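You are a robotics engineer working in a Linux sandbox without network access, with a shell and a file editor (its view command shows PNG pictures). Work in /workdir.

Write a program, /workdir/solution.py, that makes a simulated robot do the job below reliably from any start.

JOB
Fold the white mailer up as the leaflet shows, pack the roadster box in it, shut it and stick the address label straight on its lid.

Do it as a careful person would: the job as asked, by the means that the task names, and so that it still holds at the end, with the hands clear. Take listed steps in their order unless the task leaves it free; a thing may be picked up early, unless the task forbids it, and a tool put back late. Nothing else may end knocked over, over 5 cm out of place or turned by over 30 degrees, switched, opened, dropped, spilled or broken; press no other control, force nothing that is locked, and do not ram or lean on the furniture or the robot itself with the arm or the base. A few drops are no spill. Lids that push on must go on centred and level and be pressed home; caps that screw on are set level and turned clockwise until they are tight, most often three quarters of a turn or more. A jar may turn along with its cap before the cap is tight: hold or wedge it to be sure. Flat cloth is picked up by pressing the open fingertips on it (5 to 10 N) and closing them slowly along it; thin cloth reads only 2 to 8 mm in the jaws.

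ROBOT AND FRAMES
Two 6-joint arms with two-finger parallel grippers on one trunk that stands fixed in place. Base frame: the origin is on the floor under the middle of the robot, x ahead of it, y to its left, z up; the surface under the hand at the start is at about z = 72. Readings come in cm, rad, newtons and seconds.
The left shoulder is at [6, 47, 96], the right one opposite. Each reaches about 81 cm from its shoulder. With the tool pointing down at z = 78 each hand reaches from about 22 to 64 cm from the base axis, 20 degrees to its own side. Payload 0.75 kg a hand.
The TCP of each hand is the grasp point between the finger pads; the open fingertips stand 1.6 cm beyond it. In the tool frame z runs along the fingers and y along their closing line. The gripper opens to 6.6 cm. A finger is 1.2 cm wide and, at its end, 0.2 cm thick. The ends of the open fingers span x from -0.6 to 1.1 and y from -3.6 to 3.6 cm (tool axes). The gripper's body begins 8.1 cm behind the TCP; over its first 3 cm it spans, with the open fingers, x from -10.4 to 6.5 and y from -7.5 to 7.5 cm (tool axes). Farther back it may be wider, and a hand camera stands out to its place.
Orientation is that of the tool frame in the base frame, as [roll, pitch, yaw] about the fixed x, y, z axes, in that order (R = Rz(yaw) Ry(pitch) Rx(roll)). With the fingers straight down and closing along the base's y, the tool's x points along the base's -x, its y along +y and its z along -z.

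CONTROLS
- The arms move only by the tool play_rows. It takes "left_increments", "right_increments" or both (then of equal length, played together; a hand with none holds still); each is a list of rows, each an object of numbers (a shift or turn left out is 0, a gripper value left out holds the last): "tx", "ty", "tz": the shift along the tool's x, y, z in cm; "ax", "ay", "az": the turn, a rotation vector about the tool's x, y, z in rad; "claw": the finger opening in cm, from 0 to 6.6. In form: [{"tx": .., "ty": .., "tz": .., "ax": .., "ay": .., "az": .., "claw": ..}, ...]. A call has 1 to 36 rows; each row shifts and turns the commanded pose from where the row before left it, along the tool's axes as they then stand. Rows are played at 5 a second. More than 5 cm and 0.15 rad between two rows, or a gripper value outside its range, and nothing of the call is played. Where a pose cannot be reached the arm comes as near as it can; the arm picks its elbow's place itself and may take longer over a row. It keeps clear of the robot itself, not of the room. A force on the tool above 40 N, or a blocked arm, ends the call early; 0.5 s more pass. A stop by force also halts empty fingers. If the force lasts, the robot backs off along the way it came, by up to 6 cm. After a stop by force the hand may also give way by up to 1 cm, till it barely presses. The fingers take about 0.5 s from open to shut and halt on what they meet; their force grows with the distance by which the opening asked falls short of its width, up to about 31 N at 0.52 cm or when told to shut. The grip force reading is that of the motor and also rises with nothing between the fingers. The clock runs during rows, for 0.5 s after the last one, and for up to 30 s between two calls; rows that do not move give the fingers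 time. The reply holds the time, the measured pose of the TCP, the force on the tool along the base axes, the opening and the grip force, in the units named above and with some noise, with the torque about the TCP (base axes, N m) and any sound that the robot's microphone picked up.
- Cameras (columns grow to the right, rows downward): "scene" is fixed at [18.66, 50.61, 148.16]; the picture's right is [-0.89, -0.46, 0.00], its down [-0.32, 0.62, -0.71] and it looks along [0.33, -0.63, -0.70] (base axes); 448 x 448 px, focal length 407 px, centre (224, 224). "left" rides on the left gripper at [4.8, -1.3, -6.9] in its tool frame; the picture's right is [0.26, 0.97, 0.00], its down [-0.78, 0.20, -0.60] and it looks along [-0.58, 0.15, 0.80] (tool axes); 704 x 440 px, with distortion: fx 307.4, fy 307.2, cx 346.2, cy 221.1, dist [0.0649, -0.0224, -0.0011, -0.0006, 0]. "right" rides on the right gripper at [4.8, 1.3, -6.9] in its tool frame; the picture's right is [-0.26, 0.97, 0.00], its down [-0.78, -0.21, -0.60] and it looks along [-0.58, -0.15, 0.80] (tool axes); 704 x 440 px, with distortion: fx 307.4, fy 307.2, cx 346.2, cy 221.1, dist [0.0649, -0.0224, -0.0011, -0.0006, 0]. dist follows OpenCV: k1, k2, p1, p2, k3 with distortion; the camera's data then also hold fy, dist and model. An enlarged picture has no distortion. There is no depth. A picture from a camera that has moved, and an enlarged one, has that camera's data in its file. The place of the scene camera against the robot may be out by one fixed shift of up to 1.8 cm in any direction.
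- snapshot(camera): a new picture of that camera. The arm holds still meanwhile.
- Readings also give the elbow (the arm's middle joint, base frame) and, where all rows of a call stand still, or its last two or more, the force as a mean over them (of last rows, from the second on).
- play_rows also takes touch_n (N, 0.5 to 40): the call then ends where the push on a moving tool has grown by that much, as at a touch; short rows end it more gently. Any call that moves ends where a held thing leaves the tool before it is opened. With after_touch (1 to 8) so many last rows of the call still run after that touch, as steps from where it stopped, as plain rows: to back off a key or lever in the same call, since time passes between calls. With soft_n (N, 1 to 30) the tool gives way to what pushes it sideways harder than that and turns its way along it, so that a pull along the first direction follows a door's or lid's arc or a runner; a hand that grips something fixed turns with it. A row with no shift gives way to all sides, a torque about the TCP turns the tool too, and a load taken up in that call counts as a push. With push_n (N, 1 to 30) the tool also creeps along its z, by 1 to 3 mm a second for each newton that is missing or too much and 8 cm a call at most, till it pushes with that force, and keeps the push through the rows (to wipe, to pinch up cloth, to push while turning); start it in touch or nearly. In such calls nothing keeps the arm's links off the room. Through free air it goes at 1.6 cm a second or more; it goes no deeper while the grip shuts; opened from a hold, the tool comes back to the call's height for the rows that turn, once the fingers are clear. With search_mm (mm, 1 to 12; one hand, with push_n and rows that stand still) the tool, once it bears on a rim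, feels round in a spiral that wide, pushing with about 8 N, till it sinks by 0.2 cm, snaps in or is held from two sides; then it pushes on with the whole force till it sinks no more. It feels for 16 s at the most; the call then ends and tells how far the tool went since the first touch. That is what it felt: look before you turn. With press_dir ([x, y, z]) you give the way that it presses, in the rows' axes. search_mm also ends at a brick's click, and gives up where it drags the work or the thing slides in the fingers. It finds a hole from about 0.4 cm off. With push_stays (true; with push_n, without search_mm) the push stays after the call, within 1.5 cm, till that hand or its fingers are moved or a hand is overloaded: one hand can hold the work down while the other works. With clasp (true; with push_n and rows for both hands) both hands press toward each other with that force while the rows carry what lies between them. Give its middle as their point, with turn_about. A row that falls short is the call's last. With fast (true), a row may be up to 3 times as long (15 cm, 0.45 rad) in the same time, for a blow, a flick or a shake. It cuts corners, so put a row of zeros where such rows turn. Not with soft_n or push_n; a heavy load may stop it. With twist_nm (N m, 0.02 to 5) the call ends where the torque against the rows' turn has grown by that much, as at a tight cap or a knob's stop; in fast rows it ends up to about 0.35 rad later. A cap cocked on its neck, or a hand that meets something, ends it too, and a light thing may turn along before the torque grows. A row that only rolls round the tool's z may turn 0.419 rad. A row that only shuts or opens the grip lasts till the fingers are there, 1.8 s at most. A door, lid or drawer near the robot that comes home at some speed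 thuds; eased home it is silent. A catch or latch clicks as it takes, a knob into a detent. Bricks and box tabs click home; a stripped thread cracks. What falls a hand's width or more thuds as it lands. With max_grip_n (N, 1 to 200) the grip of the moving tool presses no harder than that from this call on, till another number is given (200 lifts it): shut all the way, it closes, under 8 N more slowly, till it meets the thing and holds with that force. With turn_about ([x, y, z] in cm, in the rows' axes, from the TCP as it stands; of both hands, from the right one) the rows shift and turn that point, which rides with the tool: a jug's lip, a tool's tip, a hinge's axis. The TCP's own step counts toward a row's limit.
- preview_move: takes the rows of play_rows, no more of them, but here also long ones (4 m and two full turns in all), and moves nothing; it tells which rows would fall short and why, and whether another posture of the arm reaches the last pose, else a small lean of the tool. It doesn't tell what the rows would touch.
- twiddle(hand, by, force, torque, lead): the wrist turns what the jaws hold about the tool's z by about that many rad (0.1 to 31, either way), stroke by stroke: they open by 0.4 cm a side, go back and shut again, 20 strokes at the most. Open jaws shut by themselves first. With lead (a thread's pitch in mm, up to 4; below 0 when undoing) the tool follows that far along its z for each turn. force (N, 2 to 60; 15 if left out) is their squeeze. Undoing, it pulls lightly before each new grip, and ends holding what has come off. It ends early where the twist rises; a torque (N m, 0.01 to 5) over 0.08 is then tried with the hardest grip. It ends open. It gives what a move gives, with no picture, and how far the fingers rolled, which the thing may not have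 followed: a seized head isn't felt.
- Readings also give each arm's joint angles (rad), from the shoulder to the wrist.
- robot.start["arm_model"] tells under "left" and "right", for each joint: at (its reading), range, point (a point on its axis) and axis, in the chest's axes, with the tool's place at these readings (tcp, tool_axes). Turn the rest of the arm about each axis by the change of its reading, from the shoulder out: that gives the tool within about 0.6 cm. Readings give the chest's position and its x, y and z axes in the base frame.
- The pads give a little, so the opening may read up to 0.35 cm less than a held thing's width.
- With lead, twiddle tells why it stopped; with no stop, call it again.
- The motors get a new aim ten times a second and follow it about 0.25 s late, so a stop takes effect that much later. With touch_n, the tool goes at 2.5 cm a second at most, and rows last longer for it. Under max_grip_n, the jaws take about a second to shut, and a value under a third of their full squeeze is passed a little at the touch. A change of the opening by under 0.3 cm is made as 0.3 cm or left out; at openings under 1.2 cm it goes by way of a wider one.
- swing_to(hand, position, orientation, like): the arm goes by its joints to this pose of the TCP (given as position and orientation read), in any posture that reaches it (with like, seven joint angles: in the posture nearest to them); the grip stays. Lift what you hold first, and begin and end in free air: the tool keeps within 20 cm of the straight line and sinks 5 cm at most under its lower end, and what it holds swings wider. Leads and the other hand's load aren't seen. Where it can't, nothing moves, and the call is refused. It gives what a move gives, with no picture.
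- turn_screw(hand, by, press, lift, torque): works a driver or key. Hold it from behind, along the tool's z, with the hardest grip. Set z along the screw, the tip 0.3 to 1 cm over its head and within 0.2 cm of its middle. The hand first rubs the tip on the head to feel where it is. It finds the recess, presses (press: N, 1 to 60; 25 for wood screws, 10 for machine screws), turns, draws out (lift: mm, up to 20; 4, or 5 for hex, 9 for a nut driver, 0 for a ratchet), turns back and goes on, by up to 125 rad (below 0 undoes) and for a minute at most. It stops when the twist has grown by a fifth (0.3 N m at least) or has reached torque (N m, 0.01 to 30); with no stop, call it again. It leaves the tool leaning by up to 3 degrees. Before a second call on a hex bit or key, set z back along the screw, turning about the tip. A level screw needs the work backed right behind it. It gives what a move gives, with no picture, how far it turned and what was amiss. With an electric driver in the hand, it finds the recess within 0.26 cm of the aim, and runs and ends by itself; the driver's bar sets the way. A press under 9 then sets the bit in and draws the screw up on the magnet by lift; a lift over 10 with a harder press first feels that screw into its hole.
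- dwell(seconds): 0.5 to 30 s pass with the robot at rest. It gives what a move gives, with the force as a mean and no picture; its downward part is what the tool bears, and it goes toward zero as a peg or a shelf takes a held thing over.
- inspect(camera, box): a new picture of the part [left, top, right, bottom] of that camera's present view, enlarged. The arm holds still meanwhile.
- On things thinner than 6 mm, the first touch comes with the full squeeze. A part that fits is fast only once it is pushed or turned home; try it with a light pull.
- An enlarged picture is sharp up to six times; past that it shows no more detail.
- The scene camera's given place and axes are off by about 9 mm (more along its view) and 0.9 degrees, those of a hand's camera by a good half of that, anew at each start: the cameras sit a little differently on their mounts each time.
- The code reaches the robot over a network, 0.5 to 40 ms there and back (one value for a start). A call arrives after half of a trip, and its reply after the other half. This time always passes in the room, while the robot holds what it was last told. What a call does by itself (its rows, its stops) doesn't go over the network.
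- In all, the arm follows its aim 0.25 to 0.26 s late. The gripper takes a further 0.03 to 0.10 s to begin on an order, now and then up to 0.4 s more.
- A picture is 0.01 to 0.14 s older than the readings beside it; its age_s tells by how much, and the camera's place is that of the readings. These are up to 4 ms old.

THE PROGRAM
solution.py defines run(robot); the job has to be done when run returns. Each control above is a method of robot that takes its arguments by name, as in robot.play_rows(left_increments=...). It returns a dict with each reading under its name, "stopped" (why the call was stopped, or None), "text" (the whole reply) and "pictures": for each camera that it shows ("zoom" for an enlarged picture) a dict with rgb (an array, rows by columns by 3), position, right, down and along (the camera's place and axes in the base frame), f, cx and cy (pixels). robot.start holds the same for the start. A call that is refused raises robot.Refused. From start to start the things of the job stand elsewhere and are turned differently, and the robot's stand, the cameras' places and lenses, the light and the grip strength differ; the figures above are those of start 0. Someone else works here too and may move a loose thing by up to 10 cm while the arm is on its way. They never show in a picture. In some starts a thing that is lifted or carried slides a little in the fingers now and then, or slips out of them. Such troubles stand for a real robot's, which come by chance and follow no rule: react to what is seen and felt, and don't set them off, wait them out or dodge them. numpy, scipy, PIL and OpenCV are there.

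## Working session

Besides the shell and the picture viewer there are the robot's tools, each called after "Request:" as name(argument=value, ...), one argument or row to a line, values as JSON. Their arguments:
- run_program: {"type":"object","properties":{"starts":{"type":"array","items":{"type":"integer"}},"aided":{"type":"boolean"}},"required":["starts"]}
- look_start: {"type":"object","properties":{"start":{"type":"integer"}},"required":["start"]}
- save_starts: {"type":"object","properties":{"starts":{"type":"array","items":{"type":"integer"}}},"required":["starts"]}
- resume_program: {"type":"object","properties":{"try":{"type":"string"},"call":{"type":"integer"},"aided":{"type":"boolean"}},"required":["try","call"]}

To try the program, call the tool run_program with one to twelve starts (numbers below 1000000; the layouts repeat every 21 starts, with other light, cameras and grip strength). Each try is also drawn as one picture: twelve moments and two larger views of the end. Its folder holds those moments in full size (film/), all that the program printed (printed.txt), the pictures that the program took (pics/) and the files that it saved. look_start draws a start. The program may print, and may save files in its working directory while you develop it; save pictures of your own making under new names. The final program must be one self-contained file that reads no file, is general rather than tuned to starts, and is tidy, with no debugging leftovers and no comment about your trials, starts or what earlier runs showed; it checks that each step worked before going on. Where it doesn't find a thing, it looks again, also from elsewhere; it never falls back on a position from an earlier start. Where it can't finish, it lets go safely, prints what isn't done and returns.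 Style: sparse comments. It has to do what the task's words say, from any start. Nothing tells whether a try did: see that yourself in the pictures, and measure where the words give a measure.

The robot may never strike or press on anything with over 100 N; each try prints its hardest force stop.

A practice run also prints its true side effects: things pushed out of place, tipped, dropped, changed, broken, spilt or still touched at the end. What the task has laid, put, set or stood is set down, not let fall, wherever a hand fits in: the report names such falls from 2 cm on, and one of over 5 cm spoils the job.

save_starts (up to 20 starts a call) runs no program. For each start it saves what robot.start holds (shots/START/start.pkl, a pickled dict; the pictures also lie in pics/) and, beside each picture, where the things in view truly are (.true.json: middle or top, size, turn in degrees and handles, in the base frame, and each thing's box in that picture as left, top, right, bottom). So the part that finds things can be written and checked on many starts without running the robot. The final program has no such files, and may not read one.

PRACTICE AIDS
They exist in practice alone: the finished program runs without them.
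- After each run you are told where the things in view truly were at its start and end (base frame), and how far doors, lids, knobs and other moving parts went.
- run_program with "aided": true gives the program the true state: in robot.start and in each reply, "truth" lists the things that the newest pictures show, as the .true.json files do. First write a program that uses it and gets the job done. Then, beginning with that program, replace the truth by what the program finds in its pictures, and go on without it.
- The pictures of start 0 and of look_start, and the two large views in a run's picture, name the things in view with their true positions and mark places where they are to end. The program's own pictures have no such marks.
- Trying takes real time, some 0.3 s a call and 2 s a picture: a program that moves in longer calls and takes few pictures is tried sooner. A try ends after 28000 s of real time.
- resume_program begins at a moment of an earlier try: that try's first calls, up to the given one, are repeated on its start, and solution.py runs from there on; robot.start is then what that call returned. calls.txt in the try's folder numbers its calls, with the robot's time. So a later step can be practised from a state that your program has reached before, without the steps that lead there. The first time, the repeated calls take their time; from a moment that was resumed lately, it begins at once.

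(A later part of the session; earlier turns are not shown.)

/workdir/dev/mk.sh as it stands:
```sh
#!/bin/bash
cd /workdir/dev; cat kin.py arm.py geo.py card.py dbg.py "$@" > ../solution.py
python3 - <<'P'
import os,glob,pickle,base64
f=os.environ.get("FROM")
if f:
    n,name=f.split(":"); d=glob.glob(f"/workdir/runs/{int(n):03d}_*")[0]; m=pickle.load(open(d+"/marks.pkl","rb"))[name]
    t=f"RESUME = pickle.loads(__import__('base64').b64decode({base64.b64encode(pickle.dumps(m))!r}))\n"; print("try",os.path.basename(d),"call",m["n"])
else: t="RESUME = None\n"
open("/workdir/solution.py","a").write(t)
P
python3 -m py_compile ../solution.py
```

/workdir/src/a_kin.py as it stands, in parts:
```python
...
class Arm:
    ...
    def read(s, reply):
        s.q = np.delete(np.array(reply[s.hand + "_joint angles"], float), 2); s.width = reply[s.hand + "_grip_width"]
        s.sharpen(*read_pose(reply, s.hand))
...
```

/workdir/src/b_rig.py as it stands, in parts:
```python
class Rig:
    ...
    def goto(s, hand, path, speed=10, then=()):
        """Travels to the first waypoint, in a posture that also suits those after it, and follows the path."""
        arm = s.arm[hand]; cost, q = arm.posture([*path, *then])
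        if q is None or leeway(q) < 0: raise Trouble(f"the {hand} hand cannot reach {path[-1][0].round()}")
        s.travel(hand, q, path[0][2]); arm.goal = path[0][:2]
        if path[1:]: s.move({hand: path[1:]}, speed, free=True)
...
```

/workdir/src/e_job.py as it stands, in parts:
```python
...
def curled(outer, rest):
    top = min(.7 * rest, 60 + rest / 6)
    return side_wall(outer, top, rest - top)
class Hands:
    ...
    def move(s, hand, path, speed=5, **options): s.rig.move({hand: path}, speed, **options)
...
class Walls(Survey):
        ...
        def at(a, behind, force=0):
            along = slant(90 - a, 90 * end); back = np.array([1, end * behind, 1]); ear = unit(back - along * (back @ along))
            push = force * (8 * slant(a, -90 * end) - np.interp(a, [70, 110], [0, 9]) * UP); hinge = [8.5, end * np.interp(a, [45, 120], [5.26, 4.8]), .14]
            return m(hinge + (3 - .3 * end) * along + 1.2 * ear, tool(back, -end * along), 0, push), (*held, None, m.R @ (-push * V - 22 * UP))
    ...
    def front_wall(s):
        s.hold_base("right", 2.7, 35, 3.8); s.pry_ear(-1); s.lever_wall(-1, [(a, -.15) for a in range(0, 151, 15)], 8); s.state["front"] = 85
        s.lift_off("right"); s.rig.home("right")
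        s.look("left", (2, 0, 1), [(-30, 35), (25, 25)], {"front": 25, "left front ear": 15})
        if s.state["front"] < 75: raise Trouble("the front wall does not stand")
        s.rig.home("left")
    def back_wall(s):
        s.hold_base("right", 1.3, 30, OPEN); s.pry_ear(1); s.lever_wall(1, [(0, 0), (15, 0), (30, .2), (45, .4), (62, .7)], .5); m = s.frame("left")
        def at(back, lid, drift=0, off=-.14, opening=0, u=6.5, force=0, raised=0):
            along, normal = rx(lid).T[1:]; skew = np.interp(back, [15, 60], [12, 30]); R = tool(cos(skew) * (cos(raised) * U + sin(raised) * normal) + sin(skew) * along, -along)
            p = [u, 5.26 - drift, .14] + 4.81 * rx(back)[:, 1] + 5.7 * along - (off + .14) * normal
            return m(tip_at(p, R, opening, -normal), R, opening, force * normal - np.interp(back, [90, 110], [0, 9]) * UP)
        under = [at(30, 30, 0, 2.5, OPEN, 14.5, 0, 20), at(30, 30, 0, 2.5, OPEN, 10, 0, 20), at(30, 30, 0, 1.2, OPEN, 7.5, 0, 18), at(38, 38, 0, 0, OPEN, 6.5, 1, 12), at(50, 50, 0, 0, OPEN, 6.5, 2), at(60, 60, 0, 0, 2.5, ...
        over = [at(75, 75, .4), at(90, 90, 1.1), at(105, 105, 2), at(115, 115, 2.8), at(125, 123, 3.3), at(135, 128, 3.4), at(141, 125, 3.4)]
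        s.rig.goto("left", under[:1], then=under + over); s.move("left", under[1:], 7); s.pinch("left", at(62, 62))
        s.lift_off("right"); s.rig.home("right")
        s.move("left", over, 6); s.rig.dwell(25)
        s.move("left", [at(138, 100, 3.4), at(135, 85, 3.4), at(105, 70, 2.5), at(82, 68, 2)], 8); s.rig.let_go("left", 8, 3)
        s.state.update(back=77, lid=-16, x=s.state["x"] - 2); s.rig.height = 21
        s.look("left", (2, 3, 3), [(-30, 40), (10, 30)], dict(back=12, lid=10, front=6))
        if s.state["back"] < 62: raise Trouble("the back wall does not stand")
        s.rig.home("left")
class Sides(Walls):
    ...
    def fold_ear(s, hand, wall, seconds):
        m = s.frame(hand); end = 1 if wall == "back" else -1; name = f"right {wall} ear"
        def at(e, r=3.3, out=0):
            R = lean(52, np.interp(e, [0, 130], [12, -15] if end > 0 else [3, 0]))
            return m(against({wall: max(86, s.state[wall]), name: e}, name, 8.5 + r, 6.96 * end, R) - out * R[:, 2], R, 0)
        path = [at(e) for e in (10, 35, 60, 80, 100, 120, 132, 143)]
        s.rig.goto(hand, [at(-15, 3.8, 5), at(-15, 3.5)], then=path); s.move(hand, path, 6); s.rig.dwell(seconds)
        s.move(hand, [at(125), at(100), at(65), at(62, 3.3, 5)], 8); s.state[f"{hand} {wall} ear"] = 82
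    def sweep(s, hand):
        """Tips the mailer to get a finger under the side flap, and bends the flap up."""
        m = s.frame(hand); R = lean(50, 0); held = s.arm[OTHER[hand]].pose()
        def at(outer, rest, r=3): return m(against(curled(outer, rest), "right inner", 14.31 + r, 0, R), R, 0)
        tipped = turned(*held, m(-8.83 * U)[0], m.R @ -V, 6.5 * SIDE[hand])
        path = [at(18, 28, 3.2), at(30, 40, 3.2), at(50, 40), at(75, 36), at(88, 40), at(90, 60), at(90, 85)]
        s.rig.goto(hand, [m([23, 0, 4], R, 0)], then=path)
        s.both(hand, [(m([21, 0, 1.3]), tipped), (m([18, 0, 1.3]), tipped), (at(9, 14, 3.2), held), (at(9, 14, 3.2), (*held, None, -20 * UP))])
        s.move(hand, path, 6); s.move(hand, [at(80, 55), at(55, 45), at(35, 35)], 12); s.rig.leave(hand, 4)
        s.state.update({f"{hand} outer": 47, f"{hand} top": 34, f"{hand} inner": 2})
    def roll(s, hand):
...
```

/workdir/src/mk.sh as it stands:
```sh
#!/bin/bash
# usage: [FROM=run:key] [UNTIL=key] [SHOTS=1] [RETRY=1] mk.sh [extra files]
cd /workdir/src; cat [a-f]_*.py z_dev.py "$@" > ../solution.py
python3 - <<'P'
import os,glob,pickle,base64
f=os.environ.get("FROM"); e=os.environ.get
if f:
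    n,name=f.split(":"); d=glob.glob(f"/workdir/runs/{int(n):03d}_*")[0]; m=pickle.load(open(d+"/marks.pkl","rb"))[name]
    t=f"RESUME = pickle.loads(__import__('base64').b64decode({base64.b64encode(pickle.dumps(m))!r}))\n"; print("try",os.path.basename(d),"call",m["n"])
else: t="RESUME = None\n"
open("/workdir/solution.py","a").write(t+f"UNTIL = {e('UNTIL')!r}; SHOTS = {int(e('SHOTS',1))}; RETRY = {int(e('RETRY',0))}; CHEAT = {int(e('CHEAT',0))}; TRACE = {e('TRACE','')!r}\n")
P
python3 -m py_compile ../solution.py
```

```bash
cd /workdir; cat runs/105*/log.txt
```

```text
== front_wall @79 sim 117 real 0 cpu 1
     83 reach_down r [0.1 2.8 1.7] e[0.1 0.1 0. ] w3.8 x=34.9 y=-1.6 yaw=-84
     84 hold_base r [0.1 2.8 0.6] e[0.1 0.1 0. ] w3.8 
     88 pry_ear l [11.1 -7. 1.3] e[0.1 -0.1 0. ] w5.5 
     92 bear r [0.2 2.9 0.6] e[0.1 0.1 -0.1] w3.7 
     93 pry_ear l [11.1 -7. 0.4] e[-0. 0.1 0.1] w5.5 
     95 pry_ear l [11. -7.1 0.2] e[-0.1 0. -0.1] w4.4 
     96 pry_ear l [8.6 -7.1 4.5] e[-0.8 -0. 0.6] w4.3 LFE=60
     97 pry_ear l [12.9 -7.1 6.9] e[-0. -0. -0.] w6.6 LFE=26
  [98] pry_ear -1: 
     102 lever_wall l [12.1 -7.5 2.9] e[0.1 -0.1 -0.1] w6.6 
     103 lever_wall l [9.4 -8.5 0.9] e[0.1 0.1 -0.1] w1.2 LFE=34
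     104 pinch l [9.3 -8.6 1. ] e[-0.1 -0. -0. ] w0.2 LFE=43
     105 pinch l [9.3 -8.6 1. ] e[-0.1 -0. -0. ] w0.2 
  [106] pinch left: 
     108 lever_wall l [9.7 -3.3 2.3] e[0.2 -1. -0.2] w0.4 | r [0.4 2.6 0.6] e[0.3 -0.1 -0.1] w3.7 x=34.7 y=-1.8 F=148 LFE=-29 RFE=-32
     110 lever_wall l [9.8 -5.2 3.1] e[0.1 -0.3 -0.4] w0.2 | r [0.5 2.6 0.6] e[0.4 -0.2 -0.1] w3.7 yaw=-85 F=88 LFE=10 RFE=-20
     111 let_go l [9.8 -5.2 3. ] e[0. -0. -0.] w0.2 
     113 leave l [14.6 -4.3 11.3] e[-0.1 0.2 0.3] w2.5 LFE=3
  [114] lever_wall -1: 
     115 lift_off r [0.3 2.6 11.7] e[-0.1 0. 0.1] w3.8 x=34.5 y=-2.1 yaw=-84
  fit [121, 123] r2.4 share 0.48 1.2s x=34.5-0.10 y=-2.1-0.04 yaw=-84-0.9 F=88-3 RFE=-20+19
== back_wall @125 sim 191 real 87 cpu 3
     129 reach_down r [0.1 1.4 1.6] e[0.1 0.1 0. ] w6.6 
     130 hold_base r [0.1 1.4 0.6] e[0.1 0.1 -0. ] w6.6 
     134 pry_ear l [11. 6.8 1.2] e[0.1 -0.1 -0.1] w5.5 
     138 bear r [0.2 1.5 0.6] e[0.1 0.1 -0. ] w6.5 
     139 pry_ear l [11.3 6.8 0.4] e[0.2 0. -0. ] w5.5 
     141 pry_ear l [10.8 6.7 0.3] e[-0.2 -0.1 -0.1] w4.4 
     142 pry_ear l [8.7 6.6 4.5] e[-0.7 -0.2 0.5] w4.4 yaw=-85 LBE=57
     143 pry_ear l [12.8 6.8 7. ] e[-0.1 0. 0. ] w6.6 LBE=25
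  [144] pry_ear 1: 
     148 lever_wall l [12. 7.3 2.9] e[-0. -0.1 -0.1] w6.6 
     149 lever_wall l [9.4 7.8 0.9] e[0. -0.2 -0. ] w1.2 LBE=32
     150 pinch l [9.4 7.8 1. ] e[0. -0.2 -0. ] w0.3 LBE=38
     151 pinch l [9.2 7.8 1.1] e[-0.1 -0.2 0.1] w0.2 LBE=43
  [152] pinch left: 
     153 lever_wall l [10.1 6.4 1.9] e[0.4 -0.2 -0.5] w0.4 | r [0.4 1.5 0.6] e[0.3 0.1 -0.1] w6.6 y=-2.3 B=56 LBE=2
     155 lever_wall l [9.9 6.9 1.8] e[0.3 -0.4 -0.2] w0.2 | r [0.4 1.5 0.5] e[0.3 0.1 -0.1] w6.6 B=31 LBE=23
     156 let_go l [9.9 6.9 1.8] e[-0. 0. -0.] w0.2 
     158 leave l [14.2 10.1 9.3] e[0. 0. 0.] w2.5 B=24 LBE=20
  [159] lever_wall 1: 
     164 back_wall l [6.5 9.5 9.9] e[0. -0.1 0.1] w2.5 B=58 lid=6 LW=1
     165 pinch l [6.6 10.6 9.4] e[0.1 0.4 -0. ] w0.2 
     166 pinch l [6.6 10.6 9.4] e[0.1 0.4 -0. ] w0.2 
  [167] pinch left: 
     168 lift_off r [0.3 1.5 11.7] e[-0.1 0.1 0.1] w6.6 x=33.9 y=-2.6 yaw=-84 B=51 lid=8
     171 back_wall l [6.4 -5.3 8.1] e[-0.1 -0.1 0.3] w0.2 x=31.2 y=-3.0 yaw=-82 B=131 lid=-2 LBE=0 LW=-1
     173 back_wall l [6.5 6. 10.1] e[-0. -0. -0.1] w0.2 x=32.1 yaw=-84 B=78 lid=-11 LBE=10
     174 let_go l [6.5 6. 10.1] e[-0. 0. -0.] w0.2 
     176 leave l [13.3 7.7 17.1] e[-0.1 0.2 0.3] w4.0 B=74 lid=-13
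  fit [181, 185] r2.4 share 0.45 1.1s x=32.1+0.03 y=-2.9-0.03 yaw=-84+0.0 LBE=10-10
== left_side @189 sim 307 real 237 cpu 5
     194 hold_back r [7.2 6. 3. ] e[-0. -0.1 -0. ] w4.0 
     195 pinch r [7.1 6.1 2.9] e[-0.1 0. -0.1] w1.9 
     196 pinch r [7.1 6.1 2.9] e[-0.1 0.1 -0.1] w0.2 RW=3
  [197] pinch right: 
     198 hold_back r [7.2 5.2 3. ] e[-0. -0. -0.1] w0.2 x=34.4 y=3.8 yaw=-90 B=90
     200 bear r [7.2 5.2 3. ] e[0.1 0. -0. ] w0.2 B=92
  [201] hold_back right: 
  fit [205, 209] r1.2 share 0.48 1.4s x=34.4-0.01 y=3.7+0.08 yaw=-90+0.2 LFE=3-3
     215 fold_ear l [11.7 7. 1.9] e[0.1 -0. -0. ] w0.0 
     216 fold_ear l [6.2 2.6 1.6] e[0. -0.1 -0.1] w0.0 yaw=-89 LBE=135
     218 fold_ear l [14.4 2.4 4.9] e[-0.1 -0.1 0.1] w0.0 y=3.6 LBE=80
  [219] fold_ear left back: 
     223 fold_ear l [11.5 -7.9 1.7] e[0.1 -0. -0. ] w0.0 
     224 fold_ear l [6.3 -2.8 1.8] e[0.1 0.1 -0.2] w0.0 F=82 LFE=134
     226 fold_ear l [14.5 -2.6 4.9] e[0. -0. -0.1] w0.0 LFE=78
  [227] fold_ear left front: 
  fit [232, 236] r1.2 share 0.47 0.9s x=34.3-0.04 y=3.6+0.00 yaw=-89-0.5
     242 sweep l [17.9 0. 0.8] e[0.1 0. -0.1] w0.0 | r [7.3 5.4 3. ] e[0.2 0.1 -0. ] w0.2 y=3.4 LO=6 LT=7 LI=6 RO=1 RT=1
     243 sweep l [5.3 0.1 6.2] e[-0. 0.1 0.1] w0.0 lid=-12 LFE=90 LBE=90 LO=90 LT=65 LI=13
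     244 sweep l [14.6 -0.1 6. ] e[-0.1 -0.1 -0. ] w0.0 LFE=78 LBE=88 LO=45 LT=30 LI=2
     245 leave l [17.7 -0.1 8.6] e[-0.1 -0.1 -0. ] w0.0 
  [246] sweep left: 
     251 roll l [7.4 -0.6 2. ] e[-0.3 0. 0.3] w3.2 x=34.2 LFE=89 LBE=89 LO=88 LT=76 LI=75
  ! 252 stopped in row 4 (left hand): the held thing left the tool
     255 take_up r [7.3 5.3 2.9] e[0.2 -0. -0.1] w0.2 x=34.4 yaw=-90 LO=89 LT=67 LI=106
     256 roll l [8.3 -0.6 1.9] e[-0. -0. 0.1] w1.3 yaw=-89 LI=112
     256 roll l [8.3 -0.6 1.9] e[-0. -0. 0.1] w1.3 
     257 roll l [8.1 -0.7 1.9] e[-0.3 -0.1 0.1] w0.8 x=34.2 yaw=-90 RW=2
     258 roll l [9.2 -0.7 1.1] e[0.1 -0.1 -0.1] w2.5 | r [7.3 4.8 2.9] e[-0.1 -0.5 -0. ] w0.2 y=3.6 yaw=-91 LT=68
     259 roll l [8.3 -0.7 7.1] e[-0.2 -0.1 0.1] w3.5 | r [7.3 4.8 2.9] e[-0.1 -0.5 -0. ] w0.2 x=33.8 y=3.4 yaw=-89 LFE=80 LBE=88 LO=51 LT=37 LI=65 RW=4
     261 roll l [8.5 -0.8 5.2] e[0.2 -0.2 -0.1] w0.0 yaw=-88 LFE=79 LO=46 LT=44 LI=77
     262 roll l [8.6 -0.8 5.1] e[0.2 -0.2 -0.1] w0.0 
     263 roll l [8.2 -0.6 9.1] e[-0.2 -0. 0.1] w0.0 LO=44 LT=37 LI=65
  [264] roll left: 
  fit [269, 273] r1.2 share 0.29 0.5s x=33.7+0.01 y=3.2+0.06 yaw=-88-0.6 LFE=79+11 LO=44+47 LT=37+53 LI=65+25 RW=4-4
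     275 let_go r [7.1 5.1 3. ] e[0. -0.1 0.1] w0.2 y=3.2
     277 leave r [14.7 5. 7.5] e[-0. -0. -0.1] w4.0 x=33.4 yaw=-90 B=75 lid=-13 LBE=80 RW=1
== right_side @280 sim 441 real 425 cpu 11
     285 hold_side l [8.6 0. 2.2] e[0.1 0. 0. ] w4.0 x=34.3 y=-0.1 yaw=-94 B=73 LFE=67 LBE=67 LO=21 LI=66
     286 pinch l [8.3 0.2 2.3] e[-0.2 0.2 0.1] w3.0 x=34.5 y=0.3 F=75 B=72 LFE=70 LO=43 LT=43 LI=52
     287 pinch l [7.6 0.2 3. ] e[-0.9 0.2 0.8] w1.4 x=35.0 y=1.4 yaw=-92 F=65 B=70 LFE=89 LBE=89 LO=88 LT=28 LI=28
STOPPED pinch:631 < g:989 < hold_side:780 < g:989 < right_side:828 < <lambda>:1036 Trouble('the fingers missed the card')
     l tip [7.63 0.23 2.97] err [-0.86  0.23  0.77] w 1.4
     r tip [41.   -9.21 22.73] err [ 0.08 -0.1  -0.27] w 3.99
  [288] stop: 
```

```bash
cd /workdir/dev; cat ops4.py; grep -n "def " ops5.py ops6.py; cd ..; grep -l "click" runs/*/log.txt | tr '\n' ' '
```

```text
def tabpos(d, side="right"):
    a, b, c = [d.T[f"white mailer {side} " + n]["now"] for n in ("outer wall", "wall top", "inner wall")]
    p = spot(dict(ROW=a, RWT=b, RIW=c), "RIW", 14.31 + 4.75, 0, .14); return f"OW {a:.1f} WT {b:.1f} IW {c:.1f} sum {a + b + c:.1f} bead u {p[0]:.3f} low {p[2] - .15:.3f}"
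def seat(g, d, m, o, v=-.6):
    h = m.h; R = tool([-.05, -.12, 1], V); P = g.arm[o.h].pose()
    def push(N, F, z, w): return m([8.06 + w / 2, v, z], R, w, N * U - F * UP), (*P, None, m(ZERO, f=-N * U - 12 * UP)[3])
    g.move(**{h: [m([8.22, v, 2.6], R, 1.5)]}, speed=3, free=False, wait=1)
    a, b = zip(push(9, 3, 2.6, 1.8), push(13, 10, 2.2, 2.2), push(13, 12, 1.4, 2.2))
    g.move(**{h: a, o.h: b}, speed=2, free=False, wait=3); d.at(h); d.note(g.robot.snapshot(camera="scene")); print(tabpos(d, h))
    g.move(**{h: [push(4, 4, 1.4, 2.2)[0], m([8.5, v, 1.6], R, 3.5), m([8.5, v, 7], R, 3.5)], o.h: [push(4, 4, 1.4, 2.2)[1], (*P, None, -15 * UP)]}, speed=15, free=False, wait=1)
    g.jaws(h, 0, 1)
def click(g, d, m, v=-.6):
    h = m.h; R = tool([0, -.12, 1], V)
    g.move(**{h: [m([8.35, v, 5.3], R, 0, -5 * UP)]}, speed=8, free=False)
    g.move(**{h: [m([8.35, v, 5.2], R, 0, -28 * UP)]}, speed=4, free=False, wait=6); d.at(h)
    g.move(**{h: [m([8.35, v, 9], R)]}, speed=10, free=False); d.shot("click", w=70); print(tabpos(d, h))
def sidepose(m, w, out=0):
    R = tool([0, -S(35), C(35)], -V); return m(np.array([8.49, 0, 2.2]) - R[:, 2] * out, R, w)
def holdside(g, d, m):
    h = m.h; path = [sidepose(m, 4, 7), sidepose(m, 4)]
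    g.goto(h, path, speed=8); print(gap(g, h, path))
    g.move(**{h: [sidepose(m, 0)]}, speed=3, free=False, wait=4); d.at(h)
def letgo(g, h, by=9, up=0, w=4):
    g.move(**{h: [(*g.arm[h].pose(), None)]}, speed=8, free=False); g.jaws(h, w, 1); leave(g, h, by, up)
def roll(g, d, m, o, v=-.6):
    h = m.h; P = g.arm[o.h].pose()
    def at(a, top, wall, rho, w, by=0, N=0, F=0):
        R = tool([S(by), -.12, C(by)], V)
        return m(against(dict(ROW=a, RWT=top, RIW=wall), "RIW", 14.31 + rho, v, R, w, -U, 1.5), R, w, N * U - F * UP), (*P, None, m(ZERO, f=-N * U - 15 * UP)[3])
    over = [at(60, 35, 15, 3.4, 6.2, 10), at(84, 42, 18, 3.7, 6.2, 8), at(90, 50, 22, 3.8, 6.2, 6), at(91, 66, 29, 3.9, 6.2, 3), at(91, 78, 38, 3.9, 5.8, 2), at(91, 82, 53, 3.8, 5, 1), at(91, 85, 64, 3.7, 4, 0, 3, -1)]
    home = [at(90, 78, 87, 3.7, 3, 0, 6, -2), at(90, 70, 110, 3.7, 2.4, 0, 10, -1)]
    down = [at(90, 70, 110, 3.7, 2.4, 0, 13, 14)]
    def play(path, **kw): a, b = zip(*path); g.move(**{h: a, o.h: b}, free=False, **kw); d.at(h); d.note(g.robot.snapshot(camera="scene")); print(tabpos(d, h))
    path = [x[0] for x in over + home]
    g.goto(h, [at(25, 28, 12, 3.4, 6.2, 10)[0]], then=path); print(gap(g, h, path))
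    play(over, speed=5); play(home, speed=3, wait=1); play(down, speed=2, wait=3)
    R = tool([0, -.12, 1], V); ease = at(90, 70, 110, 3.7, 2.4, 0, 4, 4)
    g.move(**{h: [ease[0], m([8.5, v, 1.6], R, 3.5), m([8.5, v, 7], R, 3.5)], o.h: [ease[1], (*P, None, -15 * UP)]}, speed=15, free=False, wait=1)
    g.jaws(h, 0, 1)
def roll(g, d, m, o, v=-.6):
    h = m.h; P = g.arm[o.h].pose(); arm = g.arm[h]
    def at(a, top, wall, rho, w, by=0):
        R = tool([S(by), -.12, C(by)], V)
        return m(against(dict(ROW=a, RWT=top, RIW=wall), "RIW", 14.31 + rho, v, R, w, -U, 1.5), R, w)
    def look(): d.at(h, g.last[h + "_gripper_force"]); d.note(g.robot.snapshot(camera="scene")); print(tabpos(d, h), d.T["white mailer"]["centre"])
    over = [at(60, 35, 15, 3.4, 6.2, 10), at(84, 42, 18, 3.7, 6.2, 8), at(90, 50, 22, 3.8, 6.2, 6), at(91, 66, 29, 3.9, 6.2, 3), at(91, 84, 32, 3.9, 5.8, 2), at(91, 94, 41, 3.8, 4.6, 1), at(91, 95, 55, 3.7, 3.2)]
    g.goto(h, [at(25, 28, 12, 3.4, 6.2, 10)], then=over); print(gap(g, h, over))
    g.move(**{h: over}, speed=5, free=False); look()
    R = tool([0, -.12, 1], V)
    g.move(**{h: [m([8.95 - w / 2, v, z], R, w) for w, z in ((2.4, 1.6), (1.8, 1.7), (1.3, 1.8))]}, speed=2, free=False, wait=2); look()
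    g.move(**{h: [m([8.45, v, 1.8], R, 0)]}, speed=2, free=False, wait=3); look()
    for k in range(3):
        if arm.width < 1: break
        g.move(**{h: [m([8.45, v, 1.8], tool([0, t, 1], V)) for t in (-.3, 0, -.12)]}, speed=5, free=False); look()
    def push(N, F, z, w): return m([8.06 + w / 2, v, z], R, w, N * U - F * UP), (*P, None, m(ZERO, f=-N * U - 15 * UP)[3])
    a, b = zip(push(9, 3, 1.8, 1.5), push(13, 10, 1.6, 2.2), push(13, 14, 1.2, 2.2))
    g.move(**{h: a, o.h: b}, speed=2, free=False, wait=3); look()
    ease = push(4, 4, 1.2, 2.2)
    g.move(**{h: [ease[0], m([8.5, v, 1.6], R, 3.5), m([8.5, v, 7], R, 3.5)], o.h: [ease[1], (*P, None, -15 * UP)]}, speed=15, free=False, wait=1)
    g.jaws(h, 0, 1); look()
ops5.py:1:def pack(g, d, m):
ops5.py:10:def lidnow(d): return dict(BW=d.T["white mailer back wall"]["now"], LID=d.T["white mailer lid"]["now"])
ops5.py:11:def wing(g, d, m, folds):
ops5.py:13:    def at(e, s=2.9, back=0):
ops5.py:22:def tuck(g, d, m, folds):
ops5.py:24:    def at(a, lid, w, out=0):
ops5.py:32:def flappose(m, folds, w, out=0, by=30, F=0):
ops5.py:35:def holdflap(g, d, m, folds, lid=-12):
ops5.py:42:def tuck(g, d, m, folds):
ops5.py:48:def flappose(m, folds, w, out=0, by=30, F=0):
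ops5.py:51:def holdflap(g, d, m, folds, by=30, lid=0):
ops5.py:58:def tuck(g, d, m, folds):
ops5.py:64:def close(g, d, m, folds):
ops5.py:66:    def at(lid, tf, back=0):
ops5.py:74:def close(g, d, m, folds):
ops5.py:76:    def at(lid, tf, F=0, G=0, wide=0, back=0):
ops5.py:81:    def on(lid, G):
ops5.py:90:def watch(g, h, at, az, by=60, far=24):
ops5.py:93:def backstop(g, d, m):
ops5.py:96:def close(g, d, m, o, folds):
ops5.py:98:    def at(lid, tf, F=0, G=0, wide=0, back=0):
ops5.py:104:    def on(lid, G):
ops5.py:107:    def play(path): a, b = zip(*path); g.move(**{h: a, o.h: b}, speed=5, free=False); d.at(h); d.shot("close", w=70)
ops5.py:114:def wing(g, d, m, folds):
ops5.py:116:    def at(e, w=5, s=2.8, back=0):
ops5.py:126:def holdflap(g, d, m, folds, by=30, lid=0):
ops5.py:135:def wing(g, d, m, o, folds):
ops5.py:137:    def at(e, F=4.5, w=5, s=3, back=0):
ops5.py:141:    def play(path, **kw): a, b = zip(*path); g.move(**{h: a, o.h: b}, free=False, **kw); d.at(h); d.shot("wing", cam=h)
ops5.py:148:def close(g, d, m, o, folds):
ops5.py:150:    def at(lid, tf, F=0, G=0, wide=0, back=0):
ops5.py:156:    def play(path, **kw): a, b = zip(*path); g.move(**{h: a, o.h: b}, speed=5, free=False, **kw); d.at(h); d.shot("close", w=70)
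ops5.py:166:def close(g, d, m, o, folds):
ops5.py:168:    def at(lid, tf, F=0, G=0, wide=0, back=0):
ops5.py:174:    def play(path, **kw): a, b = zip(*path); g.move(**{h: a, o.h: b}, speed=5, free=False, **kw); d.at(h); d.shot("close", w=70)
ops5.py:188:def close(g, d, m, o, folds):
ops5.py:190:    def at(lid, tf, F=0, G=0, wide=0, back=0):
ops5.py:196:    def play(path, speed=5, **kw): a, b = zip(*path); g.move(**{h: a, o.h: b}, speed=speed, free=False, **kw); d.at(h); d.shot("close", cam=h)
ops5.py:205:    def on(lid, by, w, G):
ops5.py:210:def home(g, *hands):
ops6.py:1:def peel(g, d):
ops6.py:11:def shift(g, d, m, to):
ops6.py:17:def stick(g, d, m, o):
ops6.py:19:    def at(a, w=0, lift=0): return m([2.1, 4.2 - 7.05 * C(a), top + 7.05 * S(a) + lift], R, w)
ops6.py:20:    def show(tag): d.at(h); d.shot(tag, cam=o.h); t = d.T["address label"]; M = d.M(); print("    label", M[0].T @ (t["centre"] - M[1]), t["yaw"], t["tilt"], t["foot_top_z"])
ops6.py:34:def stick(g, d, m, o):
ops6.py:36:    def at(v, z, w=0): return m([2.1, v, top + z], R, w)
ops6.py:37:    def show(tag): d.at(h); d.shot(tag, cam=o.h); t = d.T["address label"]; M = d.M(); print("    label", M[0].T @ (t["centre"] - M[1]), t["yaw"], t["tilt"], t["foot_top_z"])
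runs/078_start8/log.txt runs/079_start8/log.txt runs/080_start8/log.txt runs/081_start8/log.txt runs/082_start8/log.txt 
```

```bash
cd /workdir; for r in 074 075 076 077 078 079 080 081 082; do echo "--- $r"; grep -E "OW |click|tip \[ ?[6-9]\.|!" runs/${r}_*/log.txt | cut -c1-170 | head -22; done
```

```text
--- 074
 ROW 88.7 RWT 73.5 RIW 90.5 sum 252.7 bead u 6.879 low 0.462 w 1.78 grip 2.5
1.5 ROW 90.3 RWT 71.9 RIW 99.5 sum 261.7 bead u 7.472 low 0.298 w 1.33 grip 4.8
  ! 188 stopped in row 3 (right hand): the held thing left the tool
1.2 ROW 90.2 RWT 68.3 RIW 108.5 sum 267.0 bead u 7.932 low 0.296 w 1.08 grip 1.9
2 ROW 89.9 RWT 68.7 RIW 109.4 sum 268.0 bead u 8.039 low 0.291 w 1.05 grip 1.7
4 ROW 89.9 RWT 68.7 RIW 110.0 sum 268.6 bead u 8.089 low 0.290 w 1.08 grip 2.4
6 ROW 89.9 RWT 68.6 RIW 110.4 sum 268.9 bead u 8.115 low 0.290 w 1.08 grip 2.1
8 ROW 90.0 RWT 68.6 RIW 110.8 sum 269.4 bead u 8.147 low 0.288 w 1.12 grip 3.0
10 ROW 90.0 RWT 68.5 RIW 111.3 sum 269.8 bead u 8.181 low 0.289 w 1.12 grip 3.6
12 ROW 90.0 RWT 68.2 RIW 111.7 sum 269.9 bead u 8.190 low 0.293 w 1.15 grip 4.6
14 ROW 90.0 RWT 68.0 RIW 112.0 sum 270.0 bead u 8.200 low 0.295 w 1.15 grip 29.0
16 ROW 90.0 RWT 67.4 RIW 112.5 sum 269.9 bead u 8.194 low 0.301 w 1.15 grip 29.8
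18 ROW 90.0 RWT 66.8 RIW 113.1 sum 269.9 bead u 8.197 low 0.308 w 1.19 grip 30.7
16 ROW 90.0 RWT 68.1 RIW 111.9 sum 270.0 bead u 8.199 low 0.294 w 1.15 grip 29.9
12 ROW 90.1 RWT 68.0 RIW 112.0 sum 270.1 bead u 8.199 low 0.294 w 1.08 grip 27.2
8 ROW 90.2 RWT 67.7 RIW 112.2 sum 270.1 bead u 8.191 low 0.296 w 0.98 grip 23.9
4 ROW 89.7 RWT 66.8 RIW 108.6 sum 265.1 bead u 7.826 low 0.328 w 1.33 grip 0.9
0 ROW 89.7 RWT 67.2 RIW 108.4 sum 265.3 bead u 7.840 low 0.323 w 1.23 grip 1.0
--- 075
1.5 ROW 90.4 RWT 72.4 RIW 98.2 sum 261.0 bead u 7.404 low 0.299 w 1.4 grip 6.0
     r tip [ 8.2  -0.31  2.13] err [-0.12  0.29  0.63] F [ 2.2 -0.4 10.7] w 1.4
0 ROW 90.1 RWT 68.8 RIW 111.2 sum 270.1 bead u 8.196 low 0.285 w 0.84 grip 25.5
     r tip [ 8.47 -0.26  2.1 ] err [-0.12  0.34  0.6 ] F [-4.4  2.8  0. ] w 0.84
loose ROW 89.6 RWT 68.1 RIW 107.6 sum 265.3 bead u 7.845 low 0.314 w 1.29 grip 0.5
     r tip [ 8.44 -0.31  2.09] err [-0.15  0.29  0.59] F [-3.7  2.2 -2.2] w 1.29
on ROW 90.5 RWT 60.2 RIW 119.0 sum 269.7 bead u 8.170 low 0.373 w 0.8 grip 32.9
     r tip [ 8.34 -0.81  4.83] err [-0.01 -0.31 -0.47] F [-2.   1.4  1.1] w 0.8
12 ROW 90.5 RWT 60.3 RIW 119.2 sum 270.0 bead u 8.195 low 0.372 w 0.77 grip 32.6
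     r tip [ 8.44 -0.94  4.26] err [ 0.09 -0.54 -0.94] F [-5.8  3.1  2.3] w 0.77
20 ROW 90.5 RWT 60.2 RIW 119.2 sum 269.9 bead u 8.187 low 0.373 w 0.77 grip 32.6
     r tip [ 8.46 -0.98  4.21] err [ 0.11 -0.58 -0.99] F [-6.2  4.2  6. ] w 0.77
28 ROW 90.5 RWT 60.2 RIW 119.3 sum 270.0 bead u 8.195 low 0.373 w 0.77 grip 32.8
     r tip [ 8.47 -0.99  4.18] err [ 0.12 -0.59 -1.02] F [-9.3  7.1 12.5] w 0.77
34 ROW 90.5 RWT 60.2 RIW 119.3 sum 270.0 bead u 8.195 low 0.373 w 0.77 grip 32.8
     r tip [ 8.48 -0.9   4.17] err [ 0.13 -0.6  -1.03] F [-11.3   9.   18.5] w 0.77
off ROW 90.5 RWT 56.3 RIW 120.7 sum 267.5 bead u 8.012 low 0.417 w 0.8 grip 33.3
     r tip [ 8.17 -0.64  5.88] err [ 0.12 -0.78 -2.12] F [ -7.2   2.9 -16.7] w 0.8
--- 076
--- 077
1.5 ROW 89.1 RWT 73.1 RIW 99.4 sum 261.6 bead u 7.564 low 0.298 w 1.33 grip 3.7 [36.8, 0.5, 72.1]
     r tip [ 8.38 -0.47  2.53] err [0.06 0.13 0.03] F [ 5.1 -0.8  0.5] w 1.33
(8, 0) ROW 89.9 RWT 69.9 RIW 110.1 sum 269.9 bead u 8.192 low 0.275 w 1.93 grip 5.7 [36.7, 0.4, 72.4]
     r tip [ 8.97 -0.47  2.71] err [0.02 0.18 0.21] F [-15.    5.3  -5.1] w 1.93
(14, 0) ROW 89.9 RWT 69.8 RIW 110.3 sum 270.0 bead u 8.201 low 0.276 w 2.48 grip 8.9 [36.7, 0.4, 72.4]
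     r tip [ 9.25 -0.45  2.86] err [0.1  0.21 0.36] F [-22.5   7.4  -6.1] w 2.48
(14, 8) ROW 89.9 RWT 69.8 RIW 110.3 sum 270.0 bead u 8.201 low 0.276 w 2.52 grip 11.5 [36.6, 0.4, 72.3]
     r tip [ 9.32 -0.41  2.56] err [0.17 0.15 0.06] F [-24.8   6.6   2.6] w 2.52
(16, 14) ROW 89.9 RWT 70.4 RIW 109.7 sum 270.0 bead u 8.198 low 0.269 w 2.55 grip 12.6 [36.6, 0.4, 72.1]
     r tip [ 9.41 -0.51  2.31] err [ 0.26  0.05 -0.19] F [-27.5   9.6   7.3] w 2.55
(20, 20) ROW 89.8 RWT 72.3 RIW 107.9 sum 270.0 bead u 8.200 low 0.249 w 2.59 grip 14.1 [36.5, 0.4, 72.1]
     r tip [ 9.45 -0.41  2.28] err [ 0.3   0.05 -0.22] F [-31.6   8.8  10.6] w 2.59
  ! 197 stops so far: 1, the hardest at 40 N stopped in row 5 (right hand): the force on the tool passed its limit at 40 N (the readings are from after the stop)
     r tip [ 9.56 -0.65  2.04] err [ 0.41 -0.19 -0.46] F [-0.8 -0.7 -0.8] w 2.69
--- 078
1.5 ROW 89.1 RWT 73.1 RIW 99.4 sum 261.6 bead u 7.564 low 0.298 w 1.33 grip 3.7 [36.8, 0.5, 72.1] 81.5 91.5
     r tip [ 8.38 -0.47  2.53] err [0.06 0.13 0.03] F [ 5.1 -0.8  0.5] w 1.33
(8, 8) ROW 89.9 RWT 70.9 RIW 109.2 sum 270.0 bead u 8.196 low 0.264 w 1.99 grip 5.5 [36.6, 0.5, 72.1] 81.9 91.5
     r tip [ 9.09 -0.67  1.91] err [ 0.04 -0.11 -0.59] F [-14.9   3.8   3.6] w 1.99
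(14, 22) ROW 89.8 RWT 74.2 RIW 106.1 sum 270.1 bead u 8.201 low 0.227 w 2.55 grip 13.0 [36.4, 0.2, 72.1] 82.3 91.5
     r tip [ 9.4  -0.86  1.54] err [ 0.45 -0.35 -0.96] F [-26.1   8.2   5. ] w 2.55
(4, 8) ROW 89.8 RWT 74.4 RIW 105.9 sum 270.1 bead u 8.201 low 0.225 w 2.34 grip 5.7 [36.3, 0.2, 72.2] 82.4 91.4
     r tip [ 9.27 -0.67  1.54] err [ 0.31 -0.42 -0.96] F [-10.1   2.2   0.6] w 2.34
free ROW 89.7 RWT 72.3 RIW 106.4 sum 268.4 bead u 8.076 low 0.252 w 0.0 grip 25.8 [36.1, 0.4, 72.2] 82.4 91.3
     r tip [8.27 0.22 7.39] err [-0.22 -0.03  0.39] F [-3.8  2.3 -1.4] w 0.0
on ROW 89.8 RWT 75.9 RIW 103.0 sum 268.7 bead u 8.080 low 0.209 w 0.0 grip 25.3 [36.1, 0.4, 72.1] 82.4 91.1
     r tip [8.33 0.05 5.37] err [-0.02 -0.2   0.07] F [0.3 0.8 9. ] w 0.0
  ! 198 heard: click, click
12 ROW 90.5 RWT 80.1 RIW 99.0 sum 269.6 bead u 8.084 low 0.151 w 0.0 grip 26.3 [36.1, 0.4, 72.1] 82.4 91.1
     r tip [8.23 0.07 5.27] err [-0.12 -0.18  0.07] F [ 1.3  0.3 18.2] w 0.0
20 ROW 90.4 RWT 84.2 RIW 96.3 sum 270.9 bead u 8.194 low 0.104 w 0.0 grip 25.9 [36.1, 0.4, 72.1] 82.4 91.1
     r tip [8.21 0.07 5.23] err [-0.14 -0.18  0.03] F [-4.3  4.8 21.4] w 0.0
28 ROW 89.4 RWT 89.4 RIW 90.3 sum 269.1 bead u 8.126 low 0.055 w 0.0 grip 26.0 [36.1, 0.4, 72.1] 82.4 91.1
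     r tip [8.31 0.05 5.2 ] err [-0.04 -0.19  0.  ] F [-7.   7.2 24.3] w 0.0
36 ROW 89.3 RWT 93.4 RIW 85.8 sum 268.5 bead u 8.085 low 0.009 w 0.0 grip 26.3 [36.1, 0.4, 72.1] 82.4 91.1
     r tip [8.3  0.03 5.16] err [-0.04 -0.21 -0.04] F [-9.3  8.5 27. ] w 0.0
off ROW 89.4 RWT 94.3 RIW 84.9 sum 268.6 bead u 8.086 low -0.003 w 0.0 grip 25.7 [36.1, 0.4, 72.2] 82.4 91.0
--- 079
  ! 197 heard: click, click
     r tip [ 8.28 -0.64  5.21] err [-0.07 -0.04  0.01] F [-1.7  6.1 22.7] w 0.0
[0] click: BW=91 LBE=-1 LLW=5 LOW=1 LWT=1 LID=-14 RBE=89 RFE=89 RIW=88 ROW=89 RWT=91 M=[36.1, 0.4, 72.2] -91.0 t0
OW 89.4 WT 90.6 IW 88.5 sum 268.5 bead u 8.076 low 0.041
     r tip [8.35 0.02 2.16] err [-0.14  0.02 -0.04] F [ 3.4 -1.9  2.5] w 0.84
     r tip [ 8.55 -0.21  2.09] err [ 0.12 -0.07  0.  ] F [-2.4  4.1 20.1] w 0.84
OW 88.7 WT 98.1 IW 60.6 sum 247.4 bead u 6.438 low 0.323
  ! 258 stopped in row 2 (left hand): the held thing left the tool
[12] click: FW=89 LBE=85 LFE=84 LIW=32 LLW=1 LOW=43 LWT=56 RBE=90 RFE=90 RIW=88 ROW=90 RWT=92 M=[35.4, 0.4, 72.2] -91.0 t0
OW 43.4 WT 56.0 IW 32.2 sum 131.6 bead u 9.053 low 7.511
--- 080
OW 88.3 WT 98.6 IW 45.9 sum 232.8 bead u 5.425 low 0.923
OW 88.7 WT 96.3 IW 63.2 sum 248.2 bead u 6.497 low 0.319
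OW 88.7 WT 95.8 IW 63.9 sum 248.4 bead u 6.512 low 0.319
  ! 259 stopped in row 2 (left hand): the held thing left the tool
[0] click: FW=89 LBE=86 LFE=84 LIW=34 LLW=1 LOW=44 LWT=55 RBE=90 RFE=90 RIW=88 ROW=90 RWT=93 M=[35.3, 0.5, 72.2] -91.0 t0
OW 44.2 WT 54.7 IW 34.3 sum 133.2 bead u 8.914 low 7.471
--- 081
OW 88.6 WT 98.6 IW 47.3 sum 234.5 bead u 5.514 low 0.836
OW 88.7 WT 96.9 IW 62.3 sum 247.9 bead u 6.475 low 0.321
OW 88.5 WT 88.1 IW 75.1 sum 251.7 bead u 6.785 low 0.319
[0] click: BW=90 FW=90 LBE=83 LFE=77 LIW=38 LLW=1 LOW=15 LWT=53 RFE=90 RIW=88 ROW=90 RWT=92 M=[35.0, 0.4, 72.2] -89.0 t0
OW 15.2 WT 52.9 IW 38.4 sum 106.5 bead u 12.367 low 6.434
--- 082
OW 90.5 WT 99.4 IW 43.4 sum 233.3 bead u 5.280 low 0.864 [35.7, 0.3, 72.1]
OW 88.9 WT 76.1 IW 94.0 sum 259.0 bead u 7.359 low 0.302 [35.7, 0.3, 72.2]
OW 89.8 WT 73.5 IW 106.8 sum 270.1 bead u 8.204 low 0.235 [35.8, 0.2, 72.2]
  ! 257 heard: click, click
OW 89.6 WT 80.7 IW 99.7 sum 270.0 bead u 8.193 low 0.154 [35.6, 0.1, 72.1]
OW 89.4 WT 81.7 IW 97.3 sum 268.4 bead u 8.076 low 0.147 [35.6, 0.1, 72.2]
[0] click: BW=90 FW=89 LIW=90 LLW=1 LOW=89 LWT=89 LID=-15 RFE=90 RIW=88 ROW=90 RWT=92 M=[35.6, 0.1, 72.1] -92.0 t0
OW 89.4 WT 89.0 IW 90.2 sum 268.6 bead u 8.084 low 0.060
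```

```bash
cd /workdir/src; python3 - <<'P'
t=open('e_job.py').read()
t=t.replace("at(90, 60), at(90, 85)]","at(90, 60), at(90, 85, 2.9), at(90, 100, 2.9), at(90, 115, 2.9)]")
t=t.replace("s.move(hand, [at(80, 55), at(55, 45), at(35, 35)], 12)","s.move(hand, [at(90, 85), at(80, 65), at(55, 55), at(35, 45)], 12)")
t=t.replace('f"{hand} top": 34, f"{hand} inner": 2','f"{hand} top": 52, f"{hand} inner": 5')
t=t.replace('''    top = min(.7 * rest, 60 + rest / 6)
''','''    top = max(.7 * rest, rest - 18)
''')
t=t.replace('''s.rig.goto(hand, [at(-15, 3.8, 5), at(-15, 3.5)], then=path)''','''first = min(0, s.state[f"{hand} {wall} ear"]) - 15
        s.rig.goto(hand, [at(first, 3.8, 5), at(first, 3.5)], then=path)''')
t=t.replace('''s.state["front"] = 85''','''s.state.update({"front": 85, "right front ear": -18})''')
t=t.replace('''s.state.update(back=77, lid=-16, x=s.state["x"] - 2)''','''s.state.update({"back": 76, "lid": -14, "left back ear": 8, "x": s.state["x"] - 2})''')
open('e_job.py','w').write(t)
P
./mk.sh; FAST=1 python3 dry1.py "part(8,('left_side',),front=88,back=75,lid=-14)"; UNTIL=pack CHEAT=1 TRACE=roll,sweep,lever,pry,drag ./mk.sh
```

```text
left_side: calls 80 pics 6 t 134 {'r:bodyz': (0.5, 'sweep'), 'r:card': (0.8, 'sweep'), 'l:bodyz': (0.9, 'sweep'), 'l:card': (0.2, 'sweep')}
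```

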